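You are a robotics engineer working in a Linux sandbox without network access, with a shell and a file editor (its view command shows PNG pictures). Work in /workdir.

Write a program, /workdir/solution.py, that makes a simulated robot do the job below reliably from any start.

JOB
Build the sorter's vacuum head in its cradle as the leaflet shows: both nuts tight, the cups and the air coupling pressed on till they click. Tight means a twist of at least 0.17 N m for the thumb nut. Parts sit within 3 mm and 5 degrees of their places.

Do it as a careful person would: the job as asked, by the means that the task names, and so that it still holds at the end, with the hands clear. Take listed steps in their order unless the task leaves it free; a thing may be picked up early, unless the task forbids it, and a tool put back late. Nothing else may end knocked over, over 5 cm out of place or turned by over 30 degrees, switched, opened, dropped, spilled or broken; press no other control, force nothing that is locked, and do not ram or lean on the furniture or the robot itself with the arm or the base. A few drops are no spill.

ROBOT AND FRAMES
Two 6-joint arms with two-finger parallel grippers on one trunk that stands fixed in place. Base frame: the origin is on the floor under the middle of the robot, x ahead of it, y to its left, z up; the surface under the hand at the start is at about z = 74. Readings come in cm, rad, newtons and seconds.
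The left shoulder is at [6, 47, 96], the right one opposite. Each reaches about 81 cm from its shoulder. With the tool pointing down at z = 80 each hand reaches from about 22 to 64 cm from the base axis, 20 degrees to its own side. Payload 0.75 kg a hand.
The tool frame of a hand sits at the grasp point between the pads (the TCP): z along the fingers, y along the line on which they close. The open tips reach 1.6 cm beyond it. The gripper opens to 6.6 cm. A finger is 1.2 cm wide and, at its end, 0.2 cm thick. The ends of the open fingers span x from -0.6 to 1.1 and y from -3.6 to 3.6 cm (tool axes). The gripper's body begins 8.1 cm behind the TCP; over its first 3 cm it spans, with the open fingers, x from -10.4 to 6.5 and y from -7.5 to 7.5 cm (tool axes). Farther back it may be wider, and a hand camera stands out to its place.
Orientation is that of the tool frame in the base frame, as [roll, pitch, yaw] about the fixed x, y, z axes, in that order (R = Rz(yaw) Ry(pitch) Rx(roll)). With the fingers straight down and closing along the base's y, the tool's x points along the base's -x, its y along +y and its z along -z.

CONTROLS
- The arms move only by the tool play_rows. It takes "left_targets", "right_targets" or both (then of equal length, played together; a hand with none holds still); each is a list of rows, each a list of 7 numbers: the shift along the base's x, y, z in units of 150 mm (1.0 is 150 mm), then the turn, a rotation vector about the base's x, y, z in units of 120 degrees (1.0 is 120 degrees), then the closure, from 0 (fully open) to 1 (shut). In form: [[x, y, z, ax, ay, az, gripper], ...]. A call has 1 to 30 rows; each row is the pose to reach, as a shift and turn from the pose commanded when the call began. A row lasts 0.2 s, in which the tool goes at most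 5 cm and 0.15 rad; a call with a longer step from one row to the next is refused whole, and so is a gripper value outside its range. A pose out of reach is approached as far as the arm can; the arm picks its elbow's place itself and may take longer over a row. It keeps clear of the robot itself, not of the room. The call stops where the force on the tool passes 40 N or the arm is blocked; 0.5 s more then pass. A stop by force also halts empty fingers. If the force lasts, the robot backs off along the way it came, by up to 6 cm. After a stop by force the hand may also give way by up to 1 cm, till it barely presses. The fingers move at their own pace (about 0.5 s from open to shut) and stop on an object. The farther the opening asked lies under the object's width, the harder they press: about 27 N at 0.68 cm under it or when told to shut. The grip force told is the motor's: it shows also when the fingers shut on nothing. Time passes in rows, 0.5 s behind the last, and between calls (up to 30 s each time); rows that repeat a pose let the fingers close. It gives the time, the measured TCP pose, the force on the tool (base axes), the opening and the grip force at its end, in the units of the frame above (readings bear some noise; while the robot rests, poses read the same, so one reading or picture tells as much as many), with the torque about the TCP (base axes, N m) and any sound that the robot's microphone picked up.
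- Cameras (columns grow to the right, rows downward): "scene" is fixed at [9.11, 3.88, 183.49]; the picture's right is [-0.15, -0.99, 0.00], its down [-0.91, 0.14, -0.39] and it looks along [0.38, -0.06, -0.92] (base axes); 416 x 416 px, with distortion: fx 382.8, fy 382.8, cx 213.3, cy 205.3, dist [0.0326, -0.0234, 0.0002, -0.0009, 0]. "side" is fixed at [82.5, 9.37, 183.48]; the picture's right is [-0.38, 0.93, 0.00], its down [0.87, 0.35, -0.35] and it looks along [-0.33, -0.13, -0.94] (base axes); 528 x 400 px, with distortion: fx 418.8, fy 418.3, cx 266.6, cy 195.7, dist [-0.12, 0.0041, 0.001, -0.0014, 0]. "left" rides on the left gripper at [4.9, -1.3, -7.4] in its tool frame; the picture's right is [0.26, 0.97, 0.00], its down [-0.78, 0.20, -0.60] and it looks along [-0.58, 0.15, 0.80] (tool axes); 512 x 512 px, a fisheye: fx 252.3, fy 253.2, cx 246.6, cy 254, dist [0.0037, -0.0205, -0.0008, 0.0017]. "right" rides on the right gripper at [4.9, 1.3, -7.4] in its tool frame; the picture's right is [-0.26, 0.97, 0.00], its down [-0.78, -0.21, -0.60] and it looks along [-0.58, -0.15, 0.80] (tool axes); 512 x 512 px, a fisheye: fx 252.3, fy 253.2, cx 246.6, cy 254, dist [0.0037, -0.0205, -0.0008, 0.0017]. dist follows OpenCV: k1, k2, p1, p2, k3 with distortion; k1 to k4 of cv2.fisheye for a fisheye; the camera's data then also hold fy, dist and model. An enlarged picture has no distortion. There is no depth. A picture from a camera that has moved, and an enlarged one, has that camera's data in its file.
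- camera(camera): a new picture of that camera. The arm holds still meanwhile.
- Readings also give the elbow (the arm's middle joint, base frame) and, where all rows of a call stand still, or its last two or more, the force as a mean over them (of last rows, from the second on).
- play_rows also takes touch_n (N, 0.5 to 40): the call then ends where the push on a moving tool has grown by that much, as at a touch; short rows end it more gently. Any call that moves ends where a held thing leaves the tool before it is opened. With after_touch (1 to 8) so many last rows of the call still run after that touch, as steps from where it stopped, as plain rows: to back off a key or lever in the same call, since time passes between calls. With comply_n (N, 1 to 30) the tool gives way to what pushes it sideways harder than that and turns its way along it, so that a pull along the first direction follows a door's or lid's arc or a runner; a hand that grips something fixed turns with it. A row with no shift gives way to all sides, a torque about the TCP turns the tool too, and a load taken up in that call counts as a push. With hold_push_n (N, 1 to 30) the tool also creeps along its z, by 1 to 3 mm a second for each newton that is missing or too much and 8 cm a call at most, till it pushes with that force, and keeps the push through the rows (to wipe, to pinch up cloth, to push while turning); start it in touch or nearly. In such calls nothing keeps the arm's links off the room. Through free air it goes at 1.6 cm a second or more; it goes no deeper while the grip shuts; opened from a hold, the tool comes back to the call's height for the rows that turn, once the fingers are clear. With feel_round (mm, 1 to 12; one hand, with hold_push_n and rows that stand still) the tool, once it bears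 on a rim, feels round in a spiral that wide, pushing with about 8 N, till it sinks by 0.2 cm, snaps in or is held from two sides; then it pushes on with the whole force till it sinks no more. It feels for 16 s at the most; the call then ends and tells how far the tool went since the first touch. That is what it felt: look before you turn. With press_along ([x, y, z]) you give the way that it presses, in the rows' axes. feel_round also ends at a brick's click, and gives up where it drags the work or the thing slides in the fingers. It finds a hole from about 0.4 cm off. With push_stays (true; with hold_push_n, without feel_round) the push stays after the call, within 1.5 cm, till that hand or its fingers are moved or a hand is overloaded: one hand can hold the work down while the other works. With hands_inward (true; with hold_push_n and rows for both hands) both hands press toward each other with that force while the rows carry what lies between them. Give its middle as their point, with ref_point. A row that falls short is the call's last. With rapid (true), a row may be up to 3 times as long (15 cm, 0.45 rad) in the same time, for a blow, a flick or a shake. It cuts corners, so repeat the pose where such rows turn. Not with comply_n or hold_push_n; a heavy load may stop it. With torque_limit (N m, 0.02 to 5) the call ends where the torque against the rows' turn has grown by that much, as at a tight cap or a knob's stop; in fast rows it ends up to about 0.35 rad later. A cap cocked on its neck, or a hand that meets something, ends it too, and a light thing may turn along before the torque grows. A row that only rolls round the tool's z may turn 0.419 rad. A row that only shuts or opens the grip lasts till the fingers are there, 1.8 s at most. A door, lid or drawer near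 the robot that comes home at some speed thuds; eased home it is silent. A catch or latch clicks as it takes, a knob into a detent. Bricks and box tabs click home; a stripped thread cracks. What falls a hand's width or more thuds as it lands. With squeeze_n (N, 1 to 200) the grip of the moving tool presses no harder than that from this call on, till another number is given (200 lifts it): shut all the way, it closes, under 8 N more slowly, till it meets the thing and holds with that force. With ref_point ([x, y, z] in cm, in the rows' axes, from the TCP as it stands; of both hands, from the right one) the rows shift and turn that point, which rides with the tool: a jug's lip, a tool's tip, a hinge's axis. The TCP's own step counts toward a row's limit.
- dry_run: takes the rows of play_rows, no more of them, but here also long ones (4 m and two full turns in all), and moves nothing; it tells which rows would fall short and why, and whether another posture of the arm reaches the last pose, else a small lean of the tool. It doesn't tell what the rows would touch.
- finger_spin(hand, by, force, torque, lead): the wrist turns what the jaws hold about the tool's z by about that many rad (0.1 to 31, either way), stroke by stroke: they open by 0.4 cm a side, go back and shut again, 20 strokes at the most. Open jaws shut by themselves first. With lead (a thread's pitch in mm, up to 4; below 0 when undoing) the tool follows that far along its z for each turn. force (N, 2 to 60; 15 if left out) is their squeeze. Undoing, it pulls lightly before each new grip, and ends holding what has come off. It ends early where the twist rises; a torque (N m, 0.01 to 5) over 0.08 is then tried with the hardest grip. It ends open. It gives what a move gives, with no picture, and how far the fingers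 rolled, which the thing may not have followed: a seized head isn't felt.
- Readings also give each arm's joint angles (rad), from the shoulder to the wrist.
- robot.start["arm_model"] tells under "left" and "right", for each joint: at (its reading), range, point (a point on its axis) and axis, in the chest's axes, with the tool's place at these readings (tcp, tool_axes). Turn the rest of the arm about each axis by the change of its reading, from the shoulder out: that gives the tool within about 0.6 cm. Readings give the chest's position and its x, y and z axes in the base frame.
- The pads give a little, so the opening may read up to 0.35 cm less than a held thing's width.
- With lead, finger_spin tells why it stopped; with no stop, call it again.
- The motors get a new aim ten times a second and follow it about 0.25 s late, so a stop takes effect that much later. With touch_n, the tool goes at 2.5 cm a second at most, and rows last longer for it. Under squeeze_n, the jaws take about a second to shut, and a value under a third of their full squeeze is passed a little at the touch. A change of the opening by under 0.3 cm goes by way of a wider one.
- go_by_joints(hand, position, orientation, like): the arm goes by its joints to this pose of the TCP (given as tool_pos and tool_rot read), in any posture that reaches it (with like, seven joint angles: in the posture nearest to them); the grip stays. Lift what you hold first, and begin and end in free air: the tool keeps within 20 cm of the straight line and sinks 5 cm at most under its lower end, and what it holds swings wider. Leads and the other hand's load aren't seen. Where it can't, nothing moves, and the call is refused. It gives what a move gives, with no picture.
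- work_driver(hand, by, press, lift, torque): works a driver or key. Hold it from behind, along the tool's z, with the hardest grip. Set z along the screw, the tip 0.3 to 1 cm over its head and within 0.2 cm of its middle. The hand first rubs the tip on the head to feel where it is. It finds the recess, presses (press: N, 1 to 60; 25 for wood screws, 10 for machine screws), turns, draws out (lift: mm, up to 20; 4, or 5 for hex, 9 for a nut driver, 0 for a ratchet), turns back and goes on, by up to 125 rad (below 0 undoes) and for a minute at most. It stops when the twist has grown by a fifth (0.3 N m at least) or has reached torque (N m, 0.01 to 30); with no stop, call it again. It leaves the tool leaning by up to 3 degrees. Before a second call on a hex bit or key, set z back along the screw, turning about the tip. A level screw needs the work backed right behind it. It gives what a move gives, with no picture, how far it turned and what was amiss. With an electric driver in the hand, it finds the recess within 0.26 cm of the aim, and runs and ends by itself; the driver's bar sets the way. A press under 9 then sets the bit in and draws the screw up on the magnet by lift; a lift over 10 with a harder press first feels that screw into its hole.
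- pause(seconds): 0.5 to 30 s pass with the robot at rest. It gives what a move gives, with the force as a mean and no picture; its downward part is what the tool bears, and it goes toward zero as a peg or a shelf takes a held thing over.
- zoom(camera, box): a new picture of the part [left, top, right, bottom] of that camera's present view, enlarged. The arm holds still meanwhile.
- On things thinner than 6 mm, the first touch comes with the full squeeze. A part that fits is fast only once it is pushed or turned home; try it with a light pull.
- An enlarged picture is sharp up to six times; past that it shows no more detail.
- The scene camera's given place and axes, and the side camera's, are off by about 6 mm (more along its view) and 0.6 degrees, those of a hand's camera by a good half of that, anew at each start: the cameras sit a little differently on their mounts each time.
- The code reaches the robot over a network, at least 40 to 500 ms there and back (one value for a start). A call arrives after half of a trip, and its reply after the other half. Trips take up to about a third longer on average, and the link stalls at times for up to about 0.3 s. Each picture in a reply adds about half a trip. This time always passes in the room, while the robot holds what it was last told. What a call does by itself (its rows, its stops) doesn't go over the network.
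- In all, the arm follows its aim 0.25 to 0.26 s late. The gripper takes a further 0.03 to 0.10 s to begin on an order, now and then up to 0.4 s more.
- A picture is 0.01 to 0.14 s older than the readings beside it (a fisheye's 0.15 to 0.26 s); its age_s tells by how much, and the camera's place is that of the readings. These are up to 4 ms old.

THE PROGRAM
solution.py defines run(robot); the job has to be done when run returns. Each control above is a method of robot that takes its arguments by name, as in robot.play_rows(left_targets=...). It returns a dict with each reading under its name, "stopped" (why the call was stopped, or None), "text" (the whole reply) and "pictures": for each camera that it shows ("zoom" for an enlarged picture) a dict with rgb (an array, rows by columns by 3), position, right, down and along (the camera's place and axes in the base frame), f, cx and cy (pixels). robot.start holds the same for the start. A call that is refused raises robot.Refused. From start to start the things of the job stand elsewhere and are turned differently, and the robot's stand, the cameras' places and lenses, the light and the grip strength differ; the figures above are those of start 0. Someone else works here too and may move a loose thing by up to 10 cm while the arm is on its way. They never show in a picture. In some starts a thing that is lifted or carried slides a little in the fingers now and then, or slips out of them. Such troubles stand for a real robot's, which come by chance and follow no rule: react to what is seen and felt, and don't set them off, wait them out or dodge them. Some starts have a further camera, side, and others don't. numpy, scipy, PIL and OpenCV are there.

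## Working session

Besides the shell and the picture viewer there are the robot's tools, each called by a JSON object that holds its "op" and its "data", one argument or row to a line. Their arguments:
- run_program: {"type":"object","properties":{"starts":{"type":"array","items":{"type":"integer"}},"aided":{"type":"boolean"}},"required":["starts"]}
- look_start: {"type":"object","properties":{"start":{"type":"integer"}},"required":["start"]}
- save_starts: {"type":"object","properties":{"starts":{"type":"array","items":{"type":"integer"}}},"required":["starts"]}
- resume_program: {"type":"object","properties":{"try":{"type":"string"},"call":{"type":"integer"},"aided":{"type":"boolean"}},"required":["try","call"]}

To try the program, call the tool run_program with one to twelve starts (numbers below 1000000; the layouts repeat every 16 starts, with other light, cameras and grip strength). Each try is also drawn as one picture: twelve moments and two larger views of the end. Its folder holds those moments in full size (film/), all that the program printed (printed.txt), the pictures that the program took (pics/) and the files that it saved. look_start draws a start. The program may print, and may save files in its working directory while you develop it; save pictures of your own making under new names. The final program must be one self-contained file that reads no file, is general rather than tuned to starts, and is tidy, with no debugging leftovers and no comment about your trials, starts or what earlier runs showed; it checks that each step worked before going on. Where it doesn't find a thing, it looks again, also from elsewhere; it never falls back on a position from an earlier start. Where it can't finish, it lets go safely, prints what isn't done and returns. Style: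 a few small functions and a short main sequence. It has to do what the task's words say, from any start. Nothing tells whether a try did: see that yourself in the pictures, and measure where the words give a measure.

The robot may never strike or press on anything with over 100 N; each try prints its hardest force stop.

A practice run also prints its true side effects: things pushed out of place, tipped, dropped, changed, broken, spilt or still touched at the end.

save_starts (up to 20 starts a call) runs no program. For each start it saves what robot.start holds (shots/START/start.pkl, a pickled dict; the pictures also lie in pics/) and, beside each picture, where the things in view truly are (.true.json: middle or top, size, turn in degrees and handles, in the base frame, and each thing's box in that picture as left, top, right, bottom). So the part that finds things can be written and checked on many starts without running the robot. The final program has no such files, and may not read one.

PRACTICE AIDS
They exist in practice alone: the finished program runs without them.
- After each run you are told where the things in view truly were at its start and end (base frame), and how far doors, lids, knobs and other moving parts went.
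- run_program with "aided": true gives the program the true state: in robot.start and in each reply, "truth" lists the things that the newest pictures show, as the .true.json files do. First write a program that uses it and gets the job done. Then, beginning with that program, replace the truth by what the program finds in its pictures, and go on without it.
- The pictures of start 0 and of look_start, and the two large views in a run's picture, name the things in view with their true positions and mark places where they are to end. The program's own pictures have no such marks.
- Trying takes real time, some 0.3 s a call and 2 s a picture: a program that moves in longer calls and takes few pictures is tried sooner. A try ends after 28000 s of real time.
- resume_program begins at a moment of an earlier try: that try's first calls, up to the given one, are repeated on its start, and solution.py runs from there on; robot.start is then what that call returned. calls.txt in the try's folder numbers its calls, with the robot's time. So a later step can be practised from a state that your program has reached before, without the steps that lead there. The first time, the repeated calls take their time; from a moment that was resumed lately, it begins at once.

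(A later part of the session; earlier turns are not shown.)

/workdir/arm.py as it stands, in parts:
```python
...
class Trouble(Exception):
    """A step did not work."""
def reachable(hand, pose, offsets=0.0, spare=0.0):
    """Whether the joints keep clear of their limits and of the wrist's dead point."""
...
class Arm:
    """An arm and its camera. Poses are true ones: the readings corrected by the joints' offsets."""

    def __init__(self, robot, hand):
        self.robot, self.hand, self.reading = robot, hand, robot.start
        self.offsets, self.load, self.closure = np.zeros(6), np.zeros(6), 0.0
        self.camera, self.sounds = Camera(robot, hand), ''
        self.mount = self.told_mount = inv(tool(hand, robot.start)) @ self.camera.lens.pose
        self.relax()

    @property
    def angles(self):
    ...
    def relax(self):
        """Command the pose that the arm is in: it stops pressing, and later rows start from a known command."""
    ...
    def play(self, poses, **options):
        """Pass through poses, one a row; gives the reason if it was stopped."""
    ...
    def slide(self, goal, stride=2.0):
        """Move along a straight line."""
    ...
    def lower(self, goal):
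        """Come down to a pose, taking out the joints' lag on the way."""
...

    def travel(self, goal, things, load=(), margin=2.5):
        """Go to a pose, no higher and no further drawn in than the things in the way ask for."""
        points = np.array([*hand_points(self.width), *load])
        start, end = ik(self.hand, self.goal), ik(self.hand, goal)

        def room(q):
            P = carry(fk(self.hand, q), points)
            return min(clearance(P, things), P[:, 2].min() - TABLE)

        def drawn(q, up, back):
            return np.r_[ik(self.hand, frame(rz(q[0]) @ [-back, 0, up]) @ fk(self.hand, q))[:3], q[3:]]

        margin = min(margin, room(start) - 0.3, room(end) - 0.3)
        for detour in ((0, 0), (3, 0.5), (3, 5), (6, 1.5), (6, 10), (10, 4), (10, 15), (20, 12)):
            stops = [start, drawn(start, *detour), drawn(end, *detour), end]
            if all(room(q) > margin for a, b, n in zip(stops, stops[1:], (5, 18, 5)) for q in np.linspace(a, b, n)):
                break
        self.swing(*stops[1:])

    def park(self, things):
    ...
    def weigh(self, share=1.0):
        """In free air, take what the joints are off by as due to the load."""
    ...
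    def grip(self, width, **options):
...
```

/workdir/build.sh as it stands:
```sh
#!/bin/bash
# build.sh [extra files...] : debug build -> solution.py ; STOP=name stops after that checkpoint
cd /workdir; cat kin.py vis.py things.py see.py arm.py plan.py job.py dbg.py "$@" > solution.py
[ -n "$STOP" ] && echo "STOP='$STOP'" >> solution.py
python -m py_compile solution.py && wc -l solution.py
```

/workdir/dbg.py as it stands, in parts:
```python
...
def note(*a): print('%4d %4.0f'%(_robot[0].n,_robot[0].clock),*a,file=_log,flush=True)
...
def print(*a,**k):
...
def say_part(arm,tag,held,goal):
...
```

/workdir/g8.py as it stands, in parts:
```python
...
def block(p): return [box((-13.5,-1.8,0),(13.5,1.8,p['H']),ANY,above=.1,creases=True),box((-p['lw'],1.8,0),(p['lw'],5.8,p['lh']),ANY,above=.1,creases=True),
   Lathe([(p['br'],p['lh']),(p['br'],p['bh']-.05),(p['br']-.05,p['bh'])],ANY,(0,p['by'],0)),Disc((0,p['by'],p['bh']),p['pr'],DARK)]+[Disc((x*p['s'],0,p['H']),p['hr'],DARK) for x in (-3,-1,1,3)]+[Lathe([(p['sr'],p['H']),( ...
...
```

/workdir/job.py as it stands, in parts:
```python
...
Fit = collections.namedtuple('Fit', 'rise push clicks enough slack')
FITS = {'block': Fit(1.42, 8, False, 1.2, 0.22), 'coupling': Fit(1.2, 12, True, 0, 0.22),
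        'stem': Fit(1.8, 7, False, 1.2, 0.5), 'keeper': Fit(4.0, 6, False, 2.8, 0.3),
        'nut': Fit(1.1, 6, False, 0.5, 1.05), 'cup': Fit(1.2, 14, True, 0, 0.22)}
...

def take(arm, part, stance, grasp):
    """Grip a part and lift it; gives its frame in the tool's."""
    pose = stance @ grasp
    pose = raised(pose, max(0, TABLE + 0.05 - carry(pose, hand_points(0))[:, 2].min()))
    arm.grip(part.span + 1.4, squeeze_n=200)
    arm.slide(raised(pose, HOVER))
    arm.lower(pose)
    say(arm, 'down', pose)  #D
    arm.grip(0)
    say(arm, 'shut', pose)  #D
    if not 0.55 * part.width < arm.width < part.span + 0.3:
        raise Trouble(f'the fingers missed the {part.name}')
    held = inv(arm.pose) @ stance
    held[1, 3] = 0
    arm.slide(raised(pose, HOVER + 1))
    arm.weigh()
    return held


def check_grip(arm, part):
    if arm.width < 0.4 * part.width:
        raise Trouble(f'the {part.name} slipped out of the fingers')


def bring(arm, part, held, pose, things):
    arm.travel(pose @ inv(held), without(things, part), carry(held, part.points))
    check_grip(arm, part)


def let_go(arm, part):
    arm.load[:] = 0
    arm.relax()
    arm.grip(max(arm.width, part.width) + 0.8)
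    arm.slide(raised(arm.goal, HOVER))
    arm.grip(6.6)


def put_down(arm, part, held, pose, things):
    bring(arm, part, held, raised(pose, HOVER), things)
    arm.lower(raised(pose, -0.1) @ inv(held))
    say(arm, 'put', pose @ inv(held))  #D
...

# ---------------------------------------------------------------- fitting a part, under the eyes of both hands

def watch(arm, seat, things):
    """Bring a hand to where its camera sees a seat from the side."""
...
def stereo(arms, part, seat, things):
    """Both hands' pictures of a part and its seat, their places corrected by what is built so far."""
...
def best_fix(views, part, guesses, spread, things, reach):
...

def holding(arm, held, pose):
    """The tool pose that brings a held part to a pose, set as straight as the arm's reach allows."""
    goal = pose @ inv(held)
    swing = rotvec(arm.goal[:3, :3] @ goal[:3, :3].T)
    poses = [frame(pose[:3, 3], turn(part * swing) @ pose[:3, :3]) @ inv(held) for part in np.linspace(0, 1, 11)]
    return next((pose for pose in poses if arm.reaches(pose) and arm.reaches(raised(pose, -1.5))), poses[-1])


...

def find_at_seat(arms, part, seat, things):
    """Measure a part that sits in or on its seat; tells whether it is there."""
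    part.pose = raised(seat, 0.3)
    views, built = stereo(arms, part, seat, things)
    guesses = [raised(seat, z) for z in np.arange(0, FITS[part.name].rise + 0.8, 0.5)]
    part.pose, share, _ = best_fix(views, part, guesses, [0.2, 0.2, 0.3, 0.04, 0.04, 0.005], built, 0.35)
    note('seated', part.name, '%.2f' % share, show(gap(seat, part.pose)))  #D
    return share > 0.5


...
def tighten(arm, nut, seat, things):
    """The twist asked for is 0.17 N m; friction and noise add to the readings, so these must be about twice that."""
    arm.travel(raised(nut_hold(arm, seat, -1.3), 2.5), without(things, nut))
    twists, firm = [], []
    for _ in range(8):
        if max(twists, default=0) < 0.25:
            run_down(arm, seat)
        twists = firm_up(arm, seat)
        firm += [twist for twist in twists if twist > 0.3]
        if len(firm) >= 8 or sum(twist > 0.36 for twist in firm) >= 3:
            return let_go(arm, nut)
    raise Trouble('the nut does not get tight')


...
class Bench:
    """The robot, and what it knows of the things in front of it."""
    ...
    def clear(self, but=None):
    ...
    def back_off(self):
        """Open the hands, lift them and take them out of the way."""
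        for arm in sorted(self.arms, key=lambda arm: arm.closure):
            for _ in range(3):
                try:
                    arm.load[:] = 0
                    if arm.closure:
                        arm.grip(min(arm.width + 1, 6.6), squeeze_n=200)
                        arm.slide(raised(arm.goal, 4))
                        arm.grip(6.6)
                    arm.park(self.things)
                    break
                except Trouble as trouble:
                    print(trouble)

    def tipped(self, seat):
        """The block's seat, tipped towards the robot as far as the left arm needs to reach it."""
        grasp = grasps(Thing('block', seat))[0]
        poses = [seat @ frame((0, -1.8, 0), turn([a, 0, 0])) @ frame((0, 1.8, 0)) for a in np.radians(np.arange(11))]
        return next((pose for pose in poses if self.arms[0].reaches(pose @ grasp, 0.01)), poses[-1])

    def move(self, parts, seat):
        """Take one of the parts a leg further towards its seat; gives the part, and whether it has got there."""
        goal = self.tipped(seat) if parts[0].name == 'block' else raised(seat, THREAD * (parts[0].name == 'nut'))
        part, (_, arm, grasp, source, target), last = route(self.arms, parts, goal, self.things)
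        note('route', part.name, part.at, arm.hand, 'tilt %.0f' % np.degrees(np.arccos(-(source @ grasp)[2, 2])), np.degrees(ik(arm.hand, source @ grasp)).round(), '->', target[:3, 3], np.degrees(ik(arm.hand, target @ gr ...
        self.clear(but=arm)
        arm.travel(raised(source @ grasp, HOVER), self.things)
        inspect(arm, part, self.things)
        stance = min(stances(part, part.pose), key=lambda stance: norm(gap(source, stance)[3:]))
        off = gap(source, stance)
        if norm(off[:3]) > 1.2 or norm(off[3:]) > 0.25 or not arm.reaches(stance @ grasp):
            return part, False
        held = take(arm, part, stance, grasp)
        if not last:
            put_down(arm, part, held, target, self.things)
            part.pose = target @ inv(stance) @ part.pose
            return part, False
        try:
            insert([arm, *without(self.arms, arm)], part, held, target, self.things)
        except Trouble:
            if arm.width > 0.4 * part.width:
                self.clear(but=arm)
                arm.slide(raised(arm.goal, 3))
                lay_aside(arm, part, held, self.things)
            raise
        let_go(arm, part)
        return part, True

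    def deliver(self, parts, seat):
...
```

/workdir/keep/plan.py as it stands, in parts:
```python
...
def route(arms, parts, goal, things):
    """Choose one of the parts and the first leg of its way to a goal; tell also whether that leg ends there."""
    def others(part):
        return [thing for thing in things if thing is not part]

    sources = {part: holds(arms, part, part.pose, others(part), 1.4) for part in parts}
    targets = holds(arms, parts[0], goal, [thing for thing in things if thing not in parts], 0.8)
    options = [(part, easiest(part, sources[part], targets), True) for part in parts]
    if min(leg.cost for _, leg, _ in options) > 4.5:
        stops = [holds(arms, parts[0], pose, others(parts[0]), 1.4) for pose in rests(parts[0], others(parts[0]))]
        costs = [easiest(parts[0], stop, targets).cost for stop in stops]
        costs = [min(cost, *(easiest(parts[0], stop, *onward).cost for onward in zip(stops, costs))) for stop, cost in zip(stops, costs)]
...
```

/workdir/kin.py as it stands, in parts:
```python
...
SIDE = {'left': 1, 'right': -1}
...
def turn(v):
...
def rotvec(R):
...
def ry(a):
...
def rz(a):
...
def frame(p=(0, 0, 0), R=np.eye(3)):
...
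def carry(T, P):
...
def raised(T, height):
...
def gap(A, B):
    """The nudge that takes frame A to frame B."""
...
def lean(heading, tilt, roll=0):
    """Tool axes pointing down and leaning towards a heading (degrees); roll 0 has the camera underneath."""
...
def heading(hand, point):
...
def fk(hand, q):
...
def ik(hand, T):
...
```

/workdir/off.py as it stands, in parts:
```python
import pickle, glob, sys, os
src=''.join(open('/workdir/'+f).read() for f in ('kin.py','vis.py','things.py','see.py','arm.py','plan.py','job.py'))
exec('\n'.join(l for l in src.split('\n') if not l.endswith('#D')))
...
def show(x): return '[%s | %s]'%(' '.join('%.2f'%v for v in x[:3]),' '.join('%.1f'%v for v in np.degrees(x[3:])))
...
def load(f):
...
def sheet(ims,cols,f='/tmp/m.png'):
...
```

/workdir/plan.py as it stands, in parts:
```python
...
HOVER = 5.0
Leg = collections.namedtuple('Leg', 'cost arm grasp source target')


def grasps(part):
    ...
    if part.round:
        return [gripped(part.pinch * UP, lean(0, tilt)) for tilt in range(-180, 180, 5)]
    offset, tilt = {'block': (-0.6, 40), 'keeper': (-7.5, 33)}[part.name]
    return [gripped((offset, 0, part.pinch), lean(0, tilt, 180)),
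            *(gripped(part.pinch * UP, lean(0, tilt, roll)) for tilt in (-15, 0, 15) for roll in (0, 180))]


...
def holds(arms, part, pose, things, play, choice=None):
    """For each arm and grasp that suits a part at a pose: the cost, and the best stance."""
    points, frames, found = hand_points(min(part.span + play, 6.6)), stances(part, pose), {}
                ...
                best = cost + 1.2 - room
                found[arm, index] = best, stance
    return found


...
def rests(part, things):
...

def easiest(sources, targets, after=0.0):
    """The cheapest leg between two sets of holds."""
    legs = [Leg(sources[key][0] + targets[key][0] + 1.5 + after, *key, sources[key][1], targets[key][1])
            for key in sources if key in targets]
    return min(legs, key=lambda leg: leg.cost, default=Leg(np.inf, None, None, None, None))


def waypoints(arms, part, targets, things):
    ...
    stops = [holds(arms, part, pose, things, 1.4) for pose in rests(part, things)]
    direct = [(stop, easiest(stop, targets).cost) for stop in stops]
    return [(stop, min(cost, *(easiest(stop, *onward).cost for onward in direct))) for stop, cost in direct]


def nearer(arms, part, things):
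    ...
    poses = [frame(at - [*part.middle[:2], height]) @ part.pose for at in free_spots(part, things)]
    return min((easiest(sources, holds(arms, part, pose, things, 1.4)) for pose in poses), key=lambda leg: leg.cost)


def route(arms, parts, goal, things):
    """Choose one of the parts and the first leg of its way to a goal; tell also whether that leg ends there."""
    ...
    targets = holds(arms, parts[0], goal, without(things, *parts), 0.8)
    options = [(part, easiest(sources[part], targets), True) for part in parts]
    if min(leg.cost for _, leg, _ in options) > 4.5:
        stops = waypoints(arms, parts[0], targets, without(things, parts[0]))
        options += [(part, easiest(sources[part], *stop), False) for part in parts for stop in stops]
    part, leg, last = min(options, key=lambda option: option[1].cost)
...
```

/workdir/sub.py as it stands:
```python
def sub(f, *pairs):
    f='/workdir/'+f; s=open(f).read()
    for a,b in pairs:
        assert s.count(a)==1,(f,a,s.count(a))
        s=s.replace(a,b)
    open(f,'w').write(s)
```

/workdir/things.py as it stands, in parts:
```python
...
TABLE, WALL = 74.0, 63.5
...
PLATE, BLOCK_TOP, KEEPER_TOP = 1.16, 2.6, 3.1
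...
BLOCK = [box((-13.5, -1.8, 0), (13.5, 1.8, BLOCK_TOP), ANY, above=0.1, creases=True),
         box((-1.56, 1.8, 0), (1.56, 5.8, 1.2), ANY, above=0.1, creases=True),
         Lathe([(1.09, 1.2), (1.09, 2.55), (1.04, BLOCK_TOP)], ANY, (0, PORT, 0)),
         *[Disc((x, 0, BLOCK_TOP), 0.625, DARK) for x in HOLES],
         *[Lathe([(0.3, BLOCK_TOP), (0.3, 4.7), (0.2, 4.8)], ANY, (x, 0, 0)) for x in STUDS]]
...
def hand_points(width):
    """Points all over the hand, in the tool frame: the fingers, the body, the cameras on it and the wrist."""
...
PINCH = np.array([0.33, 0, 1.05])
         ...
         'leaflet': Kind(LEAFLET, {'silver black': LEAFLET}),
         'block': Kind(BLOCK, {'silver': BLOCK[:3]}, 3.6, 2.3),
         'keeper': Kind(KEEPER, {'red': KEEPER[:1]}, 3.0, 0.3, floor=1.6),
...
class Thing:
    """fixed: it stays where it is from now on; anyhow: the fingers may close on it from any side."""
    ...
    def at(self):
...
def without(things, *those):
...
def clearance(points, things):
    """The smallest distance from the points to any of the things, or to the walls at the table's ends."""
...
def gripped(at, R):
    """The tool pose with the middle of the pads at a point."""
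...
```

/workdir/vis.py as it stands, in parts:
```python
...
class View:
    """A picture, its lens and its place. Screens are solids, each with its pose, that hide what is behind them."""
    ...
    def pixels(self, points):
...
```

```bash
cd /workdir && python - <<'E'
from sub import sub
sub('arm.py',
("""        self.offsets, self.load, self.closure = np.zeros(6), np.zeros(6), 0.0
""","""        self.offsets, self.load, self.closure = np.zeros(6), np.zeros(6), 0.0
        self.cargo = self.held = None
"""),
('''    """An arm and its camera. Poses are true ones: the readings corrected by the joints' offsets."""''',
 '''    """An arm and its camera. Poses are true ones: the readings corrected by the joints' offsets.

    cargo: the part in the fingers; held: its frame in the tool's."""'''),
("""        margin = min(margin, room(start) - 0.3, room(end) - 0.3)
        for detour in ((0, 0), (3, 0.5), (3, 5), (6, 1.5), (6, 10), (10, 4), (10, 15), (20, 12)):
            stops = [start, drawn(start, *detour), drawn(end, *detour), end]
            if all(room(q) > margin for a, b, n in zip(stops, stops[1:], (5, 18, 5)) for q in np.linspace(a, b, n)):
                break
        self.swing(*stops[1:])
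""","""        margin, ways = min(margin, room(start) - 0.3, room(end) - 0.3), []
        for detour in ((0, 0), (3, 0.5), (3, 5), (6, 1.5), (6, 10), (10, 4), (10, 15), (20, 12)):
            stops = [start, drawn(start, *detour), drawn(end, *detour), end]
            least = min(room(q) for a, b, n in zip(stops, stops[1:], (5, 18, 5)) for q in np.linspace(a, b, n))
            ways.append((min(least, margin) - 0.01 * sum(detour), stops))
            if least > margin:
                break
        self.swing(*max(ways, key=lambda way: way[0])[1][1:])
"""),
("""    def travel(self, goal, things, load=(), margin=2.5):""","""    def travel(self, goal, things, margin=2.5):"""),
("""        points = np.array([*hand_points(self.width), *load])
""","""        points = np.array([*hand_points(self.width), *(carry(self.held, self.cargo.points) if self.cargo else ())])
"""))

sub('plan.py',
("""Leg = collections.namedtuple('Leg', 'cost arm grasp source target')
""","""Hold = collections.namedtuple('Hold', 'cost stance tool')
Leg = collections.namedtuple('Leg', 'cost arm grasp source target')
"""),
("""    offset, tilt = {'block': (-0.6, 40), 'keeper': (-7.5, 33)}[part.name]
    return [gripped((offset, 0, part.pinch), lean(0, tilt, 180)),
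""","""    at, tilt = {'block': ((-2.05, 0, 1.65), 40), 'keeper': ((-7.5, 0, 0.3), 33)}[part.name]
    return [gripped(at, lean(0, tilt, 180)),
"""),
('''    """For each arm and grasp that suits a part at a pose: the cost, and the best stance."""''','''    """The best hold for each arm and grasp that suits a part at a pose."""'''),
("found[arm, index] = best, stance","found[arm, index] = Hold(best, stance, stance @ grasp)"),
('''def easiest(sources, targets, after=0.0):
    """The cheapest leg between two sets of holds."""
    legs = [Leg(sources[key][0] + targets[key][0] + 1.5 + after, *key, sources[key][1], targets[key][1])
            for key in sources if key in targets]
''','''def sway(arm, start, end):
    """How far a load tips while the joints swing from one tool pose to another."""
    halfway = fk(arm.hand, (ik(arm.hand, start) + ik(arm.hand, end)) / 2)
    return norm((halfway - (start + end) / 2)[2, :3])


def easiest(part, sources, targets, after=0.0):
    """The cheapest leg between two sets of holds; the heavy block is to stay level on its way."""
    legs = []
    for key in (key for key in sources if key in targets):
        source, target = sources[key], targets[key]
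        tipping = 20 * max(sway(key[0], source.tool, target.tool) - 0.1, 0) if part.name == 'block' else 0
        legs.append(Leg(source.cost + target.cost + tipping + 1.5 + after, *key, source.stance, target.stance))
'''),
("""    direct = [(stop, easiest(stop, targets).cost) for stop in stops]
    return [(stop, min(cost, *(easiest(stop, *onward).cost for onward in direct))) for stop, cost in direct]
""","""    direct = [(stop, easiest(part, stop, targets).cost) for stop in stops]
    onward = sorted(direct, key=lambda option: option[1])[:10]
    return [(stop, min(cost, *(easiest(part, stop, *option).cost for option in onward))) for stop, cost in direct]
"""),
("min((easiest(sources, holds(","min((easiest(part, sources, holds("),
("easiest(sources[part], targets), True)","easiest(part, sources[part], targets), True)"),
("easiest(sources[part], *stop), False)","easiest(part, sources[part], *stop), False)"))
sub('things.py',("3.6, 2.3),","3.6, 2.0),"))

s=open('job.py').read()
a=s.index('def take('); b=s.index('# ---------------------------------------------------------------- fitting')
s=s[:a]+'''def take(arm, part, stance, grasp):
    """Grip a part and lift it."""
    pose = stance @ grasp
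    pose = raised(pose, max(0, TABLE + 0.05 - carry(pose, hand_points(0))[:, 2].min()))
    arm.grip(part.span + 1.4, squeeze_n=200)
    arm.slide(raised(pose, HOVER))
    arm.lower(pose)
    say(arm, 'down', pose)  #D
    arm.grip(0)
    say(arm, 'shut', pose)  #D
    if not 0.55 * part.width < arm.width < part.span + 0.3:
        raise Trouble(f'the fingers missed the {part.name}')
    arm.cargo, arm.held = part, inv(arm.pose) @ stance
    arm.held[1, 3] = 0
    arm.slide(raised(pose, HOVER + 1))
    arm.weigh()


def check_grip(arm):
    if arm.width < 0.4 * arm.cargo.width:
        raise Trouble(f'the {arm.cargo.name} slipped out of the fingers')


def bring(arm, pose, things):
    arm.travel(pose @ inv(arm.held), without(things, arm.cargo))
    check_grip(arm)


def let_go(arm):
    arm.cargo, arm.load[:] = None, 0
    arm.relax()
    arm.grip(min(arm.width + 1, 6.6), squeeze_n=200)
    arm.slide(raised(arm.goal, HOVER))
    arm.grip(6.6)


def put_down(arm, pose, things):
    bring(arm, raised(pose, HOVER), things)
    arm.lower(raised(pose, -0.1) @ inv(arm.held))
    say(arm, 'put', pose @ inv(arm.held))  #D
    let_go(arm)


def lay_aside(arm, things):
    """Put the held part down on a free stretch of the table."""
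    part, others = arm.cargo, without(things, arm.cargo)
    options = [hold for pose in rests(part, others) for hold in holds([arm], part, pose, others, 1, [inv(arm.held)]).values()]
    if options:
        arm.slide(raised(arm.goal, 3))
        put_down(arm, min(options, key=lambda hold: hold.cost).stance, things)


'''+s[b:]
a=s.index('def holding('); b=s.index('def find_at_seat(')
s=s[:a]+'''def holding(arm, pose):
    """The tool pose that brings the held part to a pose, set as straight as the arm's reach allows."""
    swing = rotvec(arm.goal[:3, :3] @ (pose @ inv(arm.held))[:3, :3].T)
    for share in np.linspace(0, 1, 11):
        goal = frame(pose[:3, 3], turn(share * swing) @ pose[:3, :3]) @ inv(arm.held)
        if arm.reaches(goal) and arm.reaches(raised(goal, -1.5)):
            break
    if share * norm(swing) > 0.15:
        raise Trouble(f'the {arm.cargo.name} has turned in the fingers')
    return goal


def line_up(arms, pose, seat, things):
    """Hold a part at a pose, and measure how it sits in the fingers until that is settled."""
    arm, part = arms[0], arms[0].cargo
    slip = [0.4, 0.15, 0.4, 0.03, 0.12, 0.005] if part.round else [0.5, 0.15, 0.3, 0.03, 0.1, 0.015]
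    for _ in range(3):
        check_grip(arm)
        part.pose = arm.pose @ arm.held
        views, built = stereo(arms, part, seat, things)
        fix = best_fix(views, part, [part.pose], slip, built, 0.8)
        if fix.share < 0.7:
            shifts = [frame(PINCH + [x, 0, z], ry(a)) @ frame(-PINCH) for x, z in ((0, 0), (0, 0.8), (-0.8, 0), (0.8, 0))
                      for a in np.arange(-2, 3) * (0.25 if part.round else 0.1)]
            fix = best_fix(views, part, [arm.pose @ shift @ arm.held for shift in shifts], slip, built, 0.6)
        note('line_up %.2f' % fix.share, show(gap(part.pose, fix.pose)))  #D
        if fix.share < 0.4:
            raise Trouble(f'the {part.name} has shifted in the fingers')
        change, arm.held = gap(part.pose, fix.pose), inv(arm.pose) @ fix.pose
        if norm(change[:3]) < 0.6 and norm(change[3:]) < 0.07:
            return
        arm.slide(holding(arm, pose))


def press(arm, push, feel=False):
    """Press the held part down, if asked feeling for the way in; tells whether it clicked."""
    arm.sounds = ''
    arm.ways = np.clip((ik(arm.hand, raised(arm.goal, -1)) - ik(arm.hand, arm.goal)) / 0.005, -1, 1)
    arm.turning = ik(arm.hand, arm.goal)
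    if feel:
        arm.play([arm.goal] * 3, hold_push_n=push, press_along=[0, 0, -1], feel_round=3)
    else:
        arm.play([arm.goal] * int(6 + 3 * FITS[arm.cargo.name].rise), hold_push_n=push, press_along=[0, 0, -1])
    check_grip(arm)
    return 'snap' in arm.sounds or 'click' in arm.sounds


def insert(arms, seat, things):
    """Bring the held part into its seat. It comes down on a slant, so that no joint stands still in its friction,
    and a little short, since pressing makes the arm reach out."""
    arm, part = arms[0], arms[0].cargo
    rise, push, clicks, enough, _ = FITS[part.name]
    outward = rz(np.radians(heading(arm.hand, seat[:3, 3])))
    far, near, rim = (frame(outward @ [-0.1 - 0.4 * up, 0.35 * SIDE[arm.hand] * up, up + rise + 0.2]) @ seat for up in (3, 1.3, 0))
    bring(arm, far, things)
    watch(arms[1], seat, without(things, part))
    for attempt in range(6):
        line_up(arms, far, seat, things)
        arm.slide(holding(arm, near), stride=1.0)
        arm.weigh()
        arm.slide(holding(arm, rim), stride=1.0)
        say_part(arm, 'near', arm.held, raised(seat, rise + 0.2))  #D
        clicked = press(arm, push, feel=(attempt + clicks) % 2)
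        say_part(arm, 'pressed', arm.held, seat)  #D
        *aside, height = (arm.pose @ arm.held - seat)[:3, 3]
        if clicks and not clicked and height < 0.5 and norm(aside) < 0.8:
            clicked = press(arm, push + 5)
            say_part(arm, 'harder', arm.held, seat)  #D
        if clicked if clicks else height < enough:
            part.pose = seat
            return let_go(arm)
        arm.slide(raised(arm.goal, rise + 3 - height))
        arm.slide(holding(arm, far))
    raise Trouble(f'the {part.name} does not go in')


'''+s[b:]
open('job.py','w').write(s)
sub('job.py',
("return let_go(arm, nut)","return let_go(arm)"),
('''        """Open the hands, lift them and take them out of the way."""
        for arm in sorted(self.arms, key=lambda arm: arm.closure):
            for _ in range(3):
                try:
                    arm.load[:] = 0
                    if arm.closure:
                        arm.grip(min(arm.width + 1, 6.6), squeeze_n=200)
                        arm.slide(raised(arm.goal, 4))
                        arm.grip(6.6)
''','''        """Put down what is held, open the hands and take them out of the way."""
        for arm in sorted(self.arms, key=lambda arm: arm.closure):
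            for attempt in range(4):
                try:
                    if attempt < 2 and arm.cargo and arm.width > 0.4 * arm.cargo.width:
                        lay_aside(arm, self.things)
                    if arm.closure:
                        let_go(arm)
'''),
("""        held = take(arm, part, stance, grasp)
        if not last:
            put_down(arm, part, held, target, self.things)
            part.pose = target @ inv(stance) @ part.pose
            return part, False
        try:
            insert([arm, *without(self.arms, arm)], part, held, target, self.things)
        except Trouble:
            if arm.width > 0.4 * part.width:
                self.clear(but=arm)
                arm.slide(raised(arm.goal, 3))
                lay_aside(arm, part, held, self.things)
            raise
        let_go(arm, part)
        return part, True
""","""        take(arm, part, stance, grasp)
        if last:
            insert([arm, *without(self.arms, arm)], target, self.things)
        else:
            put_down(arm, target, self.things)
            part.pose = target @ inv(stance) @ part.pose
        return part, last
"""),
("""        poses = [seat @ frame((0, -1.8, 0), turn([a, 0, 0]))""","""        poses = [seat @ frame((0, -1.8, 0.4), turn([a, 0, 0]))"""))
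E
cat off.py; cat > k18.py <<'E'
exec(open('/workdir/off.py').read())
import time,glob
class A:
    def __init__(s,h,o): s.hand=h; s.offsets=o
    def reaches(s,p,spare=0.0): return reachable(s.hand,p,s.offsets,spare)
exec(open('/workdir/job.py').read())
for d in sorted(glob.glob('/workdir/runs/03[046]_start*'),key=lambda d:int(d.split('start')[1]))[int(sys.argv[1]):int(sys.argv[2])]:
    S=pickle.load(open(sorted(glob.glob(d+'/state*.pkl'))[0],'rb')); things=[]
    arms=[A(a['hand'],a['offsets']) for a in S['arms']]
    for n,p,fx in S['things']: things.append(Thing(n,p)); things[-1].fixed=fx
    b=Bench.__new__(Bench); b.arms=arms; block=[t for t in things if t.name=='block'][0]
    goal=b.tipped(things[0].pose@frame((0,0,PLATE))); yaw=lambda p:np.degrees(np.arctan2(p[1,0],p[0,0]))
    out='%s tip %.0f %s y%.0f'%(d[14:],np.degrees(np.arccos(goal[2,2])),block.at[:2].round(),yaw(block.pose)); t0=time.time()
    for k in range(4):
        _,leg,last=route(arms,[block],goal,things)
        out+=' |%s t%.0f sw%.0f c%.1f-> %s y%.0f'%(leg.arm.hand[0],np.degrees(np.arccos(-(leg.source@leg.grasp)[2,2])),np.degrees(sway(leg.arm,leg.source@leg.grasp,leg.target@leg.grasp)),leg.cost,leg.target[:2,3].round(),yaw(leg.target))
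        block.pose=leg.target
        if last: break
    print(out,'%.0fs'%(time.time()-t0),flush=True)
E
export OMP_NUM_THREADS=1; python k18.py 0 8 & python k18.py 8 16 > /tmp/b; wait; cat /tmp/b
```

```text
import pickle, glob, sys, os
src=''.join(open('/workdir/'+f).read() for f in ('kin.py','vis.py','things.py','see.py','arm.py','plan.py','job.py'))
exec('\n'.join(l for l in src.split('\n') if not l.endswith('#D')))
from PIL import Image
np.set_printoptions(precision=2,suppress=True,linewidth=170)
def show(x): return '[%s | %s]'%(' '.join('%.2f'%v for v in x[:3]),' '.join('%.1f'%v for v in np.degrees(x[3:])))
def wgap(A,B): return np.r_[B[:3,3]-A[:3,3],rotvec(B[:3,:3]@A[:3,:3].T)]
def load(f):
    D=pickle.load(open(f,'rb')); views=[]
    for d in D['views']:
        v=View({**d['lens'],'rgb':cv2.imdecode(d['png'],1)}); v.pose=d['pose']; v.table=d['table']; v.screens=[(whole_fingers(w),p) for w,p in d['screens']]; views.append(v)
    things=[]
    for n,p,fx in D['things']: things.append(Thing(n,p)); things[-1].fixed=fx
    return views,D['poses'],things
def draw(views,items,size=512):
    ims=[]
    for view in views:
        im=view.lens['rgb'].copy(); k0=size/im.shape[1]; im=cv2.resize(im,(size,size))
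        for k,(solids,pose) in enumerate(items):
            rows=visible_edges(view,solids,pose,0.1 if view.focal[0]>500 else 0.3,[type('T',(),dict(solids=s,pose=p)) for s,p in items if s is not solids])
            uv=view.pixels(carry(pose,rows[:,:3]))
            for u,v in (uv[view.shows(uv)]+.5)*k0-.5: im[int(round(v)),int(round(u))]=[(255,0,255),(0,255,255),(255,255,0),(255,128,0)][k%4]
        ims.append(im)
    return np.hstack(ims)
def marks(view,solids,pose,things=(),size=600,pad=25):
    rows=visible_edges(view,solids,pose,0.06 if view.focal[0]>400 else 0.3,things)
    if len(rows)<6: return cv2.resize(view.lens['rgb'],(size,size))
    m=match_edges(view,pose,rows,0.06); e=misfit([m],pose); uv=view.pixels(carry(pose,rows[:,:3]))
    c=(uv.min(0)+uv.max(0))/2; h=np.ptp(uv,axis=0).max()/2+pad; k=size/2/h
    im=cv2.warpAffine(view.lens['rgb'],np.array([[k,0,size/2-k*c[0]],[0,k,size/2-k*c[1]]]),(size,size),flags=cv2.INTER_CUBIC)
    im=np.clip(255*(im/255.)**0.7,0,255).astype(np.uint8)
    for p,err,con,w in zip((uv-c)*k+size/2,e,m.contrast,m.width):
        cv2.circle(im,(int(p[0]),int(p[1])),1,(255,255,255) if abs(err)<max(.6*w,1) and con>5.4 else (255,0,0) if con<=5.4 else (0,80,255),-1)
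    return im
def sheet(ims,cols,f='/tmp/m.png'):
    ims=list(ims)
    while len(ims)%cols: ims.append(ims[0]*0)
    Image.fromarray(np.vstack([np.hstack(ims[i:i+cols]) for i in range(0,len(ims),cols)])).save(f)
def cases(tag,name,runs='030'):
    for f in sorted(glob.glob(f'/workdir/runs/{runs}*/log.txt')):
        cur=None
        for l in open(f):
            w=l.split()
            if len(w)<4: continue
            if w[2]=='route': cur=w[3]
            if w[2]==tag and (cur if tag=='line_up' else w[3])==name:
                import re
                sh=max(float(x) for x in re.findall(r'(-?\d\.\d\d)[LU^]',l)) if tag=='inspect' else float(w[3 if tag=='line_up' else 4])
                yield sh,f[:-7]+'o%04d_%s.pkl'%(int(w[0]),'inspect' if tag=='inspect' else 'measure')
030_start0 tip 4 [40. 31.] y-159 |l t0 sw0 c6.3-> [33.  9.] y-150 |l t40 sw5 c4.6-> [57.  0.] y-90 1s
030_start1 tip 3 [37. 13.] y-156 |l t40 sw7 c4.7-> [57.  0.] y-90 0s
030_start2 tip 4 [44. 10.] y-111 |l t40 sw2 c4.5-> [57. -0.] y-90 0sTraceback (most recent call last):
  File "/workdir/k18.py", line 15, in <module>
    _,leg,last=route(arms,[block],goal,things)
               ~~~~~^^^^^^^^^^^^^^^^^^^^^^^^^^
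  File "<string>", line 952, in route
Trouble: no way to take the block to its place
Traceback (most recent call last):
  File "/workdir/k18.py", line 15, in <module>
    _,leg,last=route(arms,[block],goal,things)
               ~~~~~^^^^^^^^^^^^^^^^^^^^^^^^^^
  File "<string>", line 952, in route
Trouble: no way to take the block to its place
```

```bash
cd /workdir && cat > /tmp/t.py <<'E'
exec(open('/workdir/off.py').read())
cr=Thing('cradle',frame((59,0,74),rz(-np.pi/2))); seat=cr.pose@frame((0,0,PLATE)); blk=Thing('block',np.eye(4))
for at,lift in (((-0.6,0,2.3),0),((-0.6,0,2.05),0.3),((-2.05,0,1.65),0.4),((-2.05,0,1.65),0.5),((-2.2,0,1.6),0.4),((-2.4,0,1.5),0.3),((-1.8,0,1.75),0.5)):
    g=gripped(at,lean(0,40,180)); out=[]
    for a in np.radians([0,3,6,9]):
        pose=seat@frame((0,-1.8,lift),turn([a,0,0]))@frame((0,1.8,0))
        out.append(clearance(carry(pose@g,hand_points(4.4)),[cr]))
    P=carry(g,hand_points(3.9)); print(at,lift,np.round(out,2),'lug %.2f'%clearance(P,[type('T',(),dict(pose=np.eye(4),limits=blk.limits,solids=BLOCK[1:3]))]),'lowest %.2f'%P[:,2].min())
E
python /tmp/t.py
```

```text
(-0.6, 0, 2.3) 0 [0.14 0.11 0.07 0.03] lug 0.36 lowest 1.56
(-0.6, 0, 2.05) 0.3 [0.19 0.16 0.13 0.09] lug 0.11 lowest 1.31
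(-2.05, 0, 1.65) 0.4 [ 0.05  0.02 -0.01 -0.03] lug 0.12 lowest 0.91
(-2.05, 0, 1.65) 0.5 [0.15 0.12 0.09 0.05] lug 0.12 lowest 0.91
(-2.2, 0, 1.6) 0.4 [0.12 0.12 0.09 0.06] lug 0.14 lowest 0.86
(-2.4, 0, 1.5) 0.3 [0.12 0.09 0.05 0.02] lug 0.20 lowest 0.76
(-1.8, 0, 1.75) 0.5 [ 0.09  0.06  0.03 -0.01] lug 0.06 lowest 1.01
```

```bash
cd /workdir && python - <<'E'
from sub import sub
sub('plan.py',("(-2.05, 0, 1.65)","(-2.2, 0, 1.6)"))
sub('job.py',("frame((0, -1.8, 0.4), turn","frame((0, -1.8, 0.45), turn"),("Fit(1.42, 8, False, 1.2, 0.22)","Fit(1.0, 8, False, 0.75, 0.22)"))
E
export OMP_NUM_THREADS=1; python k18.py 0 8 & python k18.py 8 16 > /tmp/b; wait; cat /tmp/b
```

```text
030_start0 tip 4 [40. 31.] y-159 |l t0 sw0 c6.1-> [33.  9.] y-150 |l t40 sw5 c4.4-> [57.  0.] y-90 1s
030_start1 tip 2 [37. 13.] y-156 |l t40 sw6 c4.7-> [57.  0.] y-90 1s
030_start2 tip 3 [44. 10.] y-111 |l t40 sw2 c4.6-> [57. -0.] y-90 0s
030_start3 tip 5 [40. 30.] y-66 |l t40 sw6 c4.6-> [57. -0.] y-90 0s
030_start4 tip 4 [43. 23.] y-159 |l t40 sw9 c5.4-> [57.  0.] y-90 0s
030_start5 tip 3 [43. 30.] y60 |l t0 sw0 c6.3-> [33.  9.] y-150 |l t40 sw5 c4.5-> [57.  1.] y-89 1s
030_start6 tip 6 [45. 18.] y72 |l t0 sw0 c6.1-> [33.  0.] y-150 |l t40 sw4 c4.4-> [57. -0.] y-91 1s
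030_start7 tip 3 [42. 42.] y-39 |l t0 sw0 c6.1-> [33.  6.] y-150 |l t40 sw5 c4.4-> [57.  0.] y-90 0s
034_start8 tip 5 [39. 42.] y-114 |l t40 sw9 c5.4-> [57. -0.] y-90 1s
034_start9 tip 2 [47. 38.] y111 |l t0 sw0 c6.1-> [33. 12.] y-150 |l t40 sw6 c4.4-> [57.  1.] y-90 0s
034_start10 tip 1 [40. 29.] y-87 |l t40 sw1 c4.4-> [56.  0.] y-90 0s
034_start11 tip 2 [42. 31.] y135 |l t0 sw0 c6.3-> [39. 31.] y-90 |l t40 sw1 c4.6-> [57.  0.] y-89 1s
034_start12 tip 4 [39. 38.] y24 |l t0 sw0 c6.1-> [33.  9.] y-150 |l t40 sw6 c4.4-> [57. -0.] y-90 1s
034_start13 tip 3 [42. 18.] y3 |l t0 sw0 c6.1-> [39. 31.] y-90 |l t40 sw1 c4.4-> [56. -0.] y-90 0s
034_start14 tip 1 [37. 25.] y-135 |l t40 sw7 c4.6-> [56.  0.] y-90 0s
034_start15 tip 3 [40. 20.] y78 |l t0 sw0 c6.2-> [39. 31.] y-90 |l t40 sw1 c4.4-> [57.  0.] y-90 0s
```

```bash
cd /workdir && cat > /tmp/t.py <<'E'
exec(open('/workdir/off.py').read())
ims=[]
for s in (0,5,9):
    S=pickle.load(open('shots/%d/start.pkl'%s,'rb')); v=View(S['pictures']['scene']); im=S['pictures']['scene']['rgb'].copy()
    for x in (20,25,30):
        for u,w in v.pixels(np.array([[x,y,74.] for y in range(-60,61,3)])).astype(int):
            if 0<=u<im.shape[1] and 0<=w<im.shape[0]: im[w,u]=(255,0,0)
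    ims.append(cv2.resize(im,(520,520),interpolation=cv2.INTER_NEAREST))
sheet(ims,3)
E
python /tmp/t.py
```

```text
(no output)
```

View /tmp/m.png

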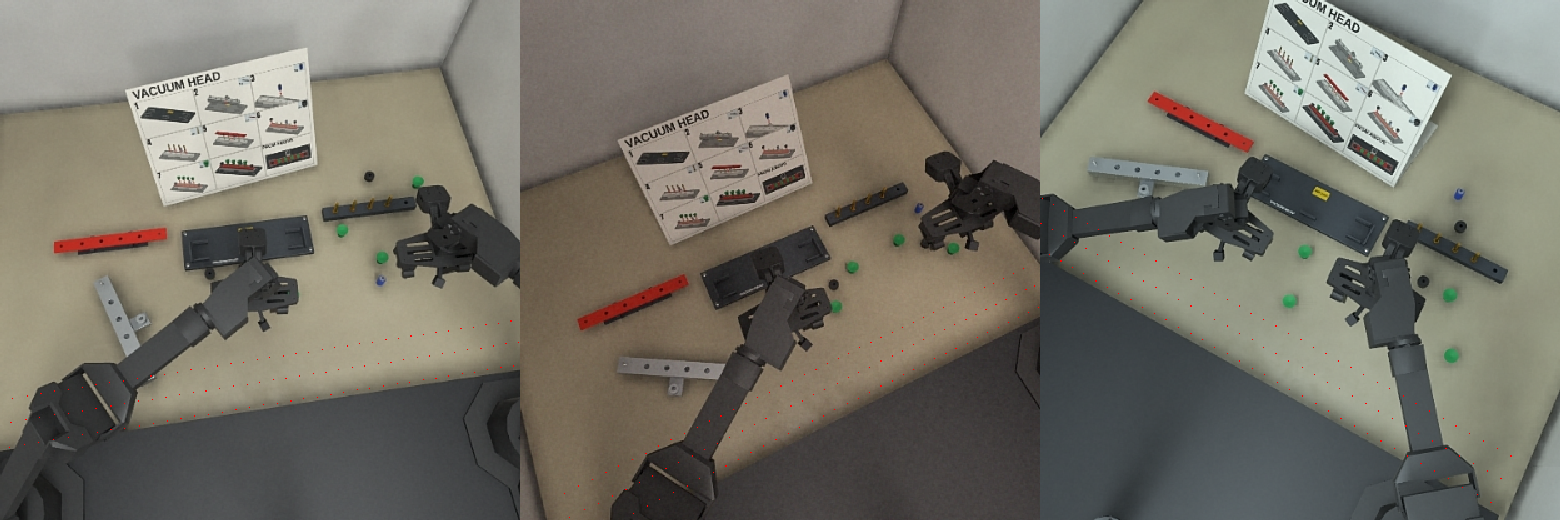

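```bash
cd /workdir && STOP=block ./build.sh
```

```text
1537 solution.py
```

{"op": "run_program", "data": {
  "starts": [1,13,21,12,18,7]
}}

```text
start 1: the program ran to its end; ended at 154 s after 71 calls; force stops 0; side effects: none; picture: runs/037_start1/film.png
truly, at the start (base frame, cm): manifold block middle [38.5, 10.1, 76.4], turned -155.0 degrees; brass stem middle [63.0, -23.0, 77.3], turned -90.0 degrees; brass stem middle [63.0, -27.5, 77.3], turned -90.0 degrees; brass stem middle [63.0, -32.0, 77.3], turned -90.0 degrees; brass stem middle [63.0, -36.5, 77.3], turned -90.0 degrees; keeper plate middle [63.0, 33.0, 75.8], turned -90.0 degrees; suction cup middle [67.9, -15.8, 75.3], turned -117.0 degrees; suction cup middle [48.8, -10.1, 75.3], turned -94.0 degrees; suction cup middle [60.0, -47.9, 75.3], turned -33.0 degrees; suction cup middle [72.5, -28.1, 75.3], turned -12.0 degrees; thumb nut middle [41.8, -21.5, 75.1], turned -39.0 degrees; thumb nut middle [42.4, -10.4, 75.1], turned -20.0 degrees; air coupling middle [31.7, -29.0, 76.1], turned 118.0 degrees
truly, at the end (base frame, cm): manifold block middle [58.9, -0.1, 77.6], turned -90.0 degrees; brass stem middle [63.0, -23.0, 77.3], turned -90.0 degrees; brass stem middle [63.0, -27.5, 77.3], turned -90.0 degrees; brass stem middle [63.0, -32.0, 77.3], turned -90.0 degrees; brass stem middle [63.0, -36.5, 77.3], turned -90.0 degrees; keeper plate middle [63.0, 33.0, 75.8], turned -90.0 degrees; suction cup middle [67.9, -15.8, 75.3], turned -117.0 degrees; suction cup middle [48.8, -10.1, 75.3], turned -94.0 degrees; suction cup middle [60.0, -47.9, 75.3], turned -33.0 degrees; suction cup middle [72.5, -28.1, 75.3], turned -12.0 degrees; thumb nut middle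 [41.8, -21.5, 75.1], turned -39.0 degrees; thumb nut middle [42.4, -10.4, 75.1], turned -20.0 degrees; air coupling middle [31.7, -29.0, 76.1], turned 118.0 degrees

start 13: the program ran to its end; ended at 148 s after 88 calls; force stops 0; side effects: none; picture: runs/037_start13/film.png
truly, at the start (base frame, cm): manifold block middle [42.1, 20.3, 76.4], turned 4.0 degrees; brass stem middle [63.0, -27.5, 77.3], turned -90.0 degrees; brass stem middle [63.0, -32.0, 77.3], turned -90.0 degrees; brass stem middle [63.0, -36.5, 77.3], turned -90.0 degrees; keeper plate middle [63.0, 33.0, 75.8], turned -90.0 degrees; suction cup middle [40.0, -21.7, 75.3], turned -165.0 degrees; suction cup middle [58.6, -45.2, 75.3], turned 58.0 degrees; suction cup middle [38.4, -47.8, 75.3], turned -23.0 degrees; suction cup middle [49.0, -46.2, 75.3], turned -165.0 degrees; thumb nut middle [55.8, -35.1, 75.1], turned -23.0 degrees; thumb nut middle [50.7, -37.1, 75.1], turned -31.0 degrees; air coupling middle [47.7, -12.1, 76.1], turned -100.0 degrees
truly, at the end (base frame, cm): manifold block middle [59.0, 0.0, 77.6], turned -90.0 degrees; brass stem middle [63.0, -23.0, 77.3], turned -90.0 degrees; brass stem middle [63.0, -27.5, 77.3], turned -90.0 degrees; brass stem middle [63.0, -32.0, 77.3], turned -90.0 degrees; keeper plate middle [63.0, 33.0, 75.8], turned -90.0 degrees; suction cup middle [40.0, -21.7, 75.3], turned -165.0 degrees; suction cup middle [58.6, -45.2, 75.3], turned 58.0 degrees; suction cup middle [38.4, -47.8, 75.3], turned -23.0 degrees; suction cup middle [49.0, -46.2, 75.3], turned -165.0 degrees; thumb nut middle [55.8, -35.1, 75.1], turned -23.0 degrees; thumb nut middle [50.7, -37.1, 75.1], turned -31.0 degrees; air coupling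 middle [47.7, -12.1, 76.1], turned -100.0 degrees

start 21: the program ran to its end; ended at 195 s after 91 calls; force stops 0; side effects: none; picture: runs/037_start21/film.png
truly, at the start (base frame, cm): manifold block middle [41.5, 30.0, 76.4], turned 61.0 degrees; brass stem middle [63.0, -23.0, 77.3], turned -90.0 degrees; brass stem middle [63.0, -27.5, 77.3], turned -90.0 degrees; brass stem middle [63.0, -32.0, 77.3], turned -90.0 degrees; brass stem middle [63.0, -36.5, 77.3], turned -90.0 degrees; keeper plate middle [63.0, 33.0, 75.8], turned -90.0 degrees; suction cup middle [48.1, -19.4, 75.3], turned -18.0 degrees; suction cup middle [41.7, -45.2, 75.3], turned -107.0 degrees; suction cup middle [40.8, -10.7, 75.3], turned 96.0 degrees; suction cup middle [49.7, -33.8, 75.3], turned -75.0 degrees; thumb nut middle [46.1, -39.9, 75.1], turned -41.0 degrees; thumb nut middle [46.1, -13.0, 75.1], turned 159.0 degrees; air coupling middle [55.4, -43.4, 76.1], turned 148.0 degrees
truly, at the end (base frame, cm): manifold block middle [58.9, -0.1, 77.6], turned -90.0 degrees; brass stem middle [63.0, -23.0, 77.3], turned -90.0 degrees; brass stem middle [63.0, -27.5, 77.3], turned -90.0 degrees; brass stem middle [63.0, -32.0, 77.3], turned -90.0 degrees; brass stem middle [63.0, -36.5, 77.3], turned -90.0 degrees; keeper plate middle [63.0, 33.0, 75.8], turned -90.0 degrees; suction cup middle [48.1, -19.4, 75.3], turned -18.0 degrees; suction cup middle [41.7, -45.2, 75.3], turned -107.0 degrees; suction cup middle [40.8, -10.7, 75.3], turned 96.0 degrees; suction cup middle [49.7, -33.8, 75.3], turned -75.0 degrees; thumb nut middle [46.1, -39.9, 75.1], turned -41.0 degrees; thumb nut middle [46.1, -13.0, 75.1], turned 159.0 degrees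; air coupling middle [55.4, -43.4, 76.1], turned 148.0 degrees

start 12: the program ran to its end; ended at 168 s after 88 calls; force stops 0; side effects: none; picture: runs/037_start12/film.png
truly, at the start (base frame, cm): manifold block middle [38.8, 40.4, 76.4], turned 24.0 degrees; brass stem middle [63.0, -23.0, 77.3], turned -90.0 degrees; brass stem middle [63.0, -27.5, 77.3], turned -90.0 degrees; brass stem middle [63.0, -32.0, 77.3], turned -90.0 degrees; brass stem middle [63.0, -36.5, 77.3], turned -90.0 degrees; keeper plate middle [63.0, 33.0, 75.8], turned -90.0 degrees; suction cup middle [44.5, -36.9, 75.3], turned -28.0 degrees; suction cup middle [52.2, -32.8, 75.3], turned 84.0 degrees; suction cup middle [72.9, -40.6, 75.3], turned 78.0 degrees; suction cup middle [73.7, -47.1, 75.3], turned -66.0 degrees; thumb nut middle [45.1, -8.4, 75.1], turned 136.0 degrees; thumb nut middle [54.3, -25.9, 75.1], turned -144.0 degrees; air coupling middle [58.4, -19.1, 76.1], turned 110.0 degrees
truly, at the end (base frame, cm): manifold block middle [58.9, -0.1, 77.6], turned -90.0 degrees; brass stem middle [63.0, -23.0, 77.3], turned -90.0 degrees; brass stem middle [63.0, -27.5, 77.3], turned -90.0 degrees; brass stem middle [63.0, -32.0, 77.3], turned -90.0 degrees; brass stem middle [63.0, -36.5, 77.3], turned -90.0 degrees; keeper plate middle [63.0, 33.0, 75.8], turned -90.0 degrees; suction cup middle [44.5, -36.9, 75.3], turned -28.0 degrees; suction cup middle [52.2, -32.8, 75.3], turned 84.0 degrees; suction cup middle [72.9, -40.6, 75.3], turned 78.0 degrees; suction cup middle [73.7, -47.1, 75.3], turned -66.0 degrees; thumb nut middle [45.1, -8.4, 75.1], turned 136.0 degrees; thumb nut middle [54.3, -25.9, 75.1], turned -144.0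 degrees; air coupling middle [58.4, -19.1, 76.1], turned 110.0 degrees

start 18: the program ran to its end; ended at 126 s after 71 calls; force stops 0; side effects: none; picture: runs/037_start18/film.png
truly, at the start (base frame, cm): manifold block middle [47.0, 9.8, 76.4], turned -110.0 degrees; brass stem middle [63.0, -23.0, 77.3], turned -90.0 degrees; brass stem middle [63.0, -27.5, 77.3], turned -90.0 degrees; brass stem middle [63.0, -32.0, 77.3], turned -90.0 degrees; brass stem middle [63.0, -36.5, 77.3], turned -90.0 degrees; keeper plate middle [63.0, 33.0, 75.8], turned -90.0 degrees; suction cup middle [38.0, -9.0, 75.3], turned -85.0 degrees; suction cup middle [44.8, -44.5, 75.3], turned -17.0 degrees; suction cup middle [38.9, -26.4, 75.3], turned 99.0 degrees; suction cup middle [42.4, -18.0, 75.3], turned 173.0 degrees; thumb nut middle [55.2, -45.4, 75.1], turned 47.0 degrees; thumb nut middle [56.3, -19.9, 75.1], turned -180.0 degrees; air coupling middle [56.2, -25.2, 76.1], turned 108.0 degrees
truly, at the end (base frame, cm): manifold block middle [58.9, 0.0, 77.6], turned -90.0 degrees; brass stem middle [63.0, -23.0, 77.3], turned -90.0 degrees; brass stem middle [63.0, -27.5, 77.3], turned -90.0 degrees; brass stem middle [63.0, -32.0, 77.3], turned -90.0 degrees; brass stem middle [63.0, -36.5, 77.3], turned -90.0 degrees; keeper plate middle [63.0, 33.0, 75.8], turned -90.0 degrees; suction cup middle [38.0, -9.0, 75.3], turned -85.0 degrees; suction cup middle [44.8, -44.5, 75.3], turned -17.0 degrees; suction cup middle [38.9, -26.4, 75.3], turned 99.0 degrees; suction cup middle [42.4, -18.0, 75.3], turned 173.0 degrees; thumb nut middle [55.2, -45.4, 75.1], turned 47.0 degrees; thumb nut middle [56.3, -19.9, 75.1], turned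 -180.0 degrees; air coupling middle [56.2, -25.2, 76.1], turned 108.0 degrees

start 7: the program ran to its end; ended at 164 s after 87 calls; force stops 0; side effects: none; picture: runs/037_start7/film.png
truly, at the start (base frame, cm): manifold block middle [43.3, 42.9, 76.4], turned -40.0 degrees; brass stem middle [63.0, -23.0, 77.3], turned -90.0 degrees; brass stem middle [63.0, -27.5, 77.3], turned -90.0 degrees; brass stem middle [63.0, -32.0, 77.3], turned -90.0 degrees; brass stem middle [63.0, -36.5, 77.3], turned -90.0 degrees; keeper plate middle [63.0, 33.0, 75.8], turned -90.0 degrees; suction cup middle [54.6, -35.4, 75.3], turned 134.0 degrees; suction cup middle [68.2, -16.5, 75.3], turned -124.0 degrees; suction cup middle [39.1, -40.0, 75.3], turned 170.0 degrees; suction cup middle [52.0, -1.0, 75.3], turned 102.0 degrees; thumb nut middle [50.6, -6.4, 75.1], turned 89.0 degrees; thumb nut middle [49.9, -27.8, 75.1], turned 2.0 degrees; air coupling middle [48.1, -23.1, 76.1], turned 44.0 degrees
truly, at the end (base frame, cm): manifold block middle [58.9, 0.0, 77.6], turned -90.0 degrees; brass stem middle [63.0, -23.0, 77.3], turned -90.0 degrees; brass stem middle [63.0, -27.5, 77.3], turned -90.0 degrees; brass stem middle [63.0, -32.0, 77.3], turned -90.0 degrees; brass stem middle [63.0, -36.5, 77.3], turned -90.0 degrees; keeper plate middle [63.0, 33.0, 75.8], turned -90.0 degrees; suction cup middle [54.6, -35.4, 75.3], turned 134.0 degrees; suction cup middle [68.2, -16.5, 75.3], turned -124.0 degrees; suction cup middle [39.1, -40.0, 75.3], turned 170.0 degrees; suction cup middle [52.0, -1.0, 75.3], turned 102.0 degrees; thumb nut middle [50.6, -6.4, 75.1], turned 89.0 degrees; thumb nut middle [49.9, -27.8, 75.1], turned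 2.0 degrees; air coupling middle [48.1, -23.1, 76.1], turned 44.0 degrees
```

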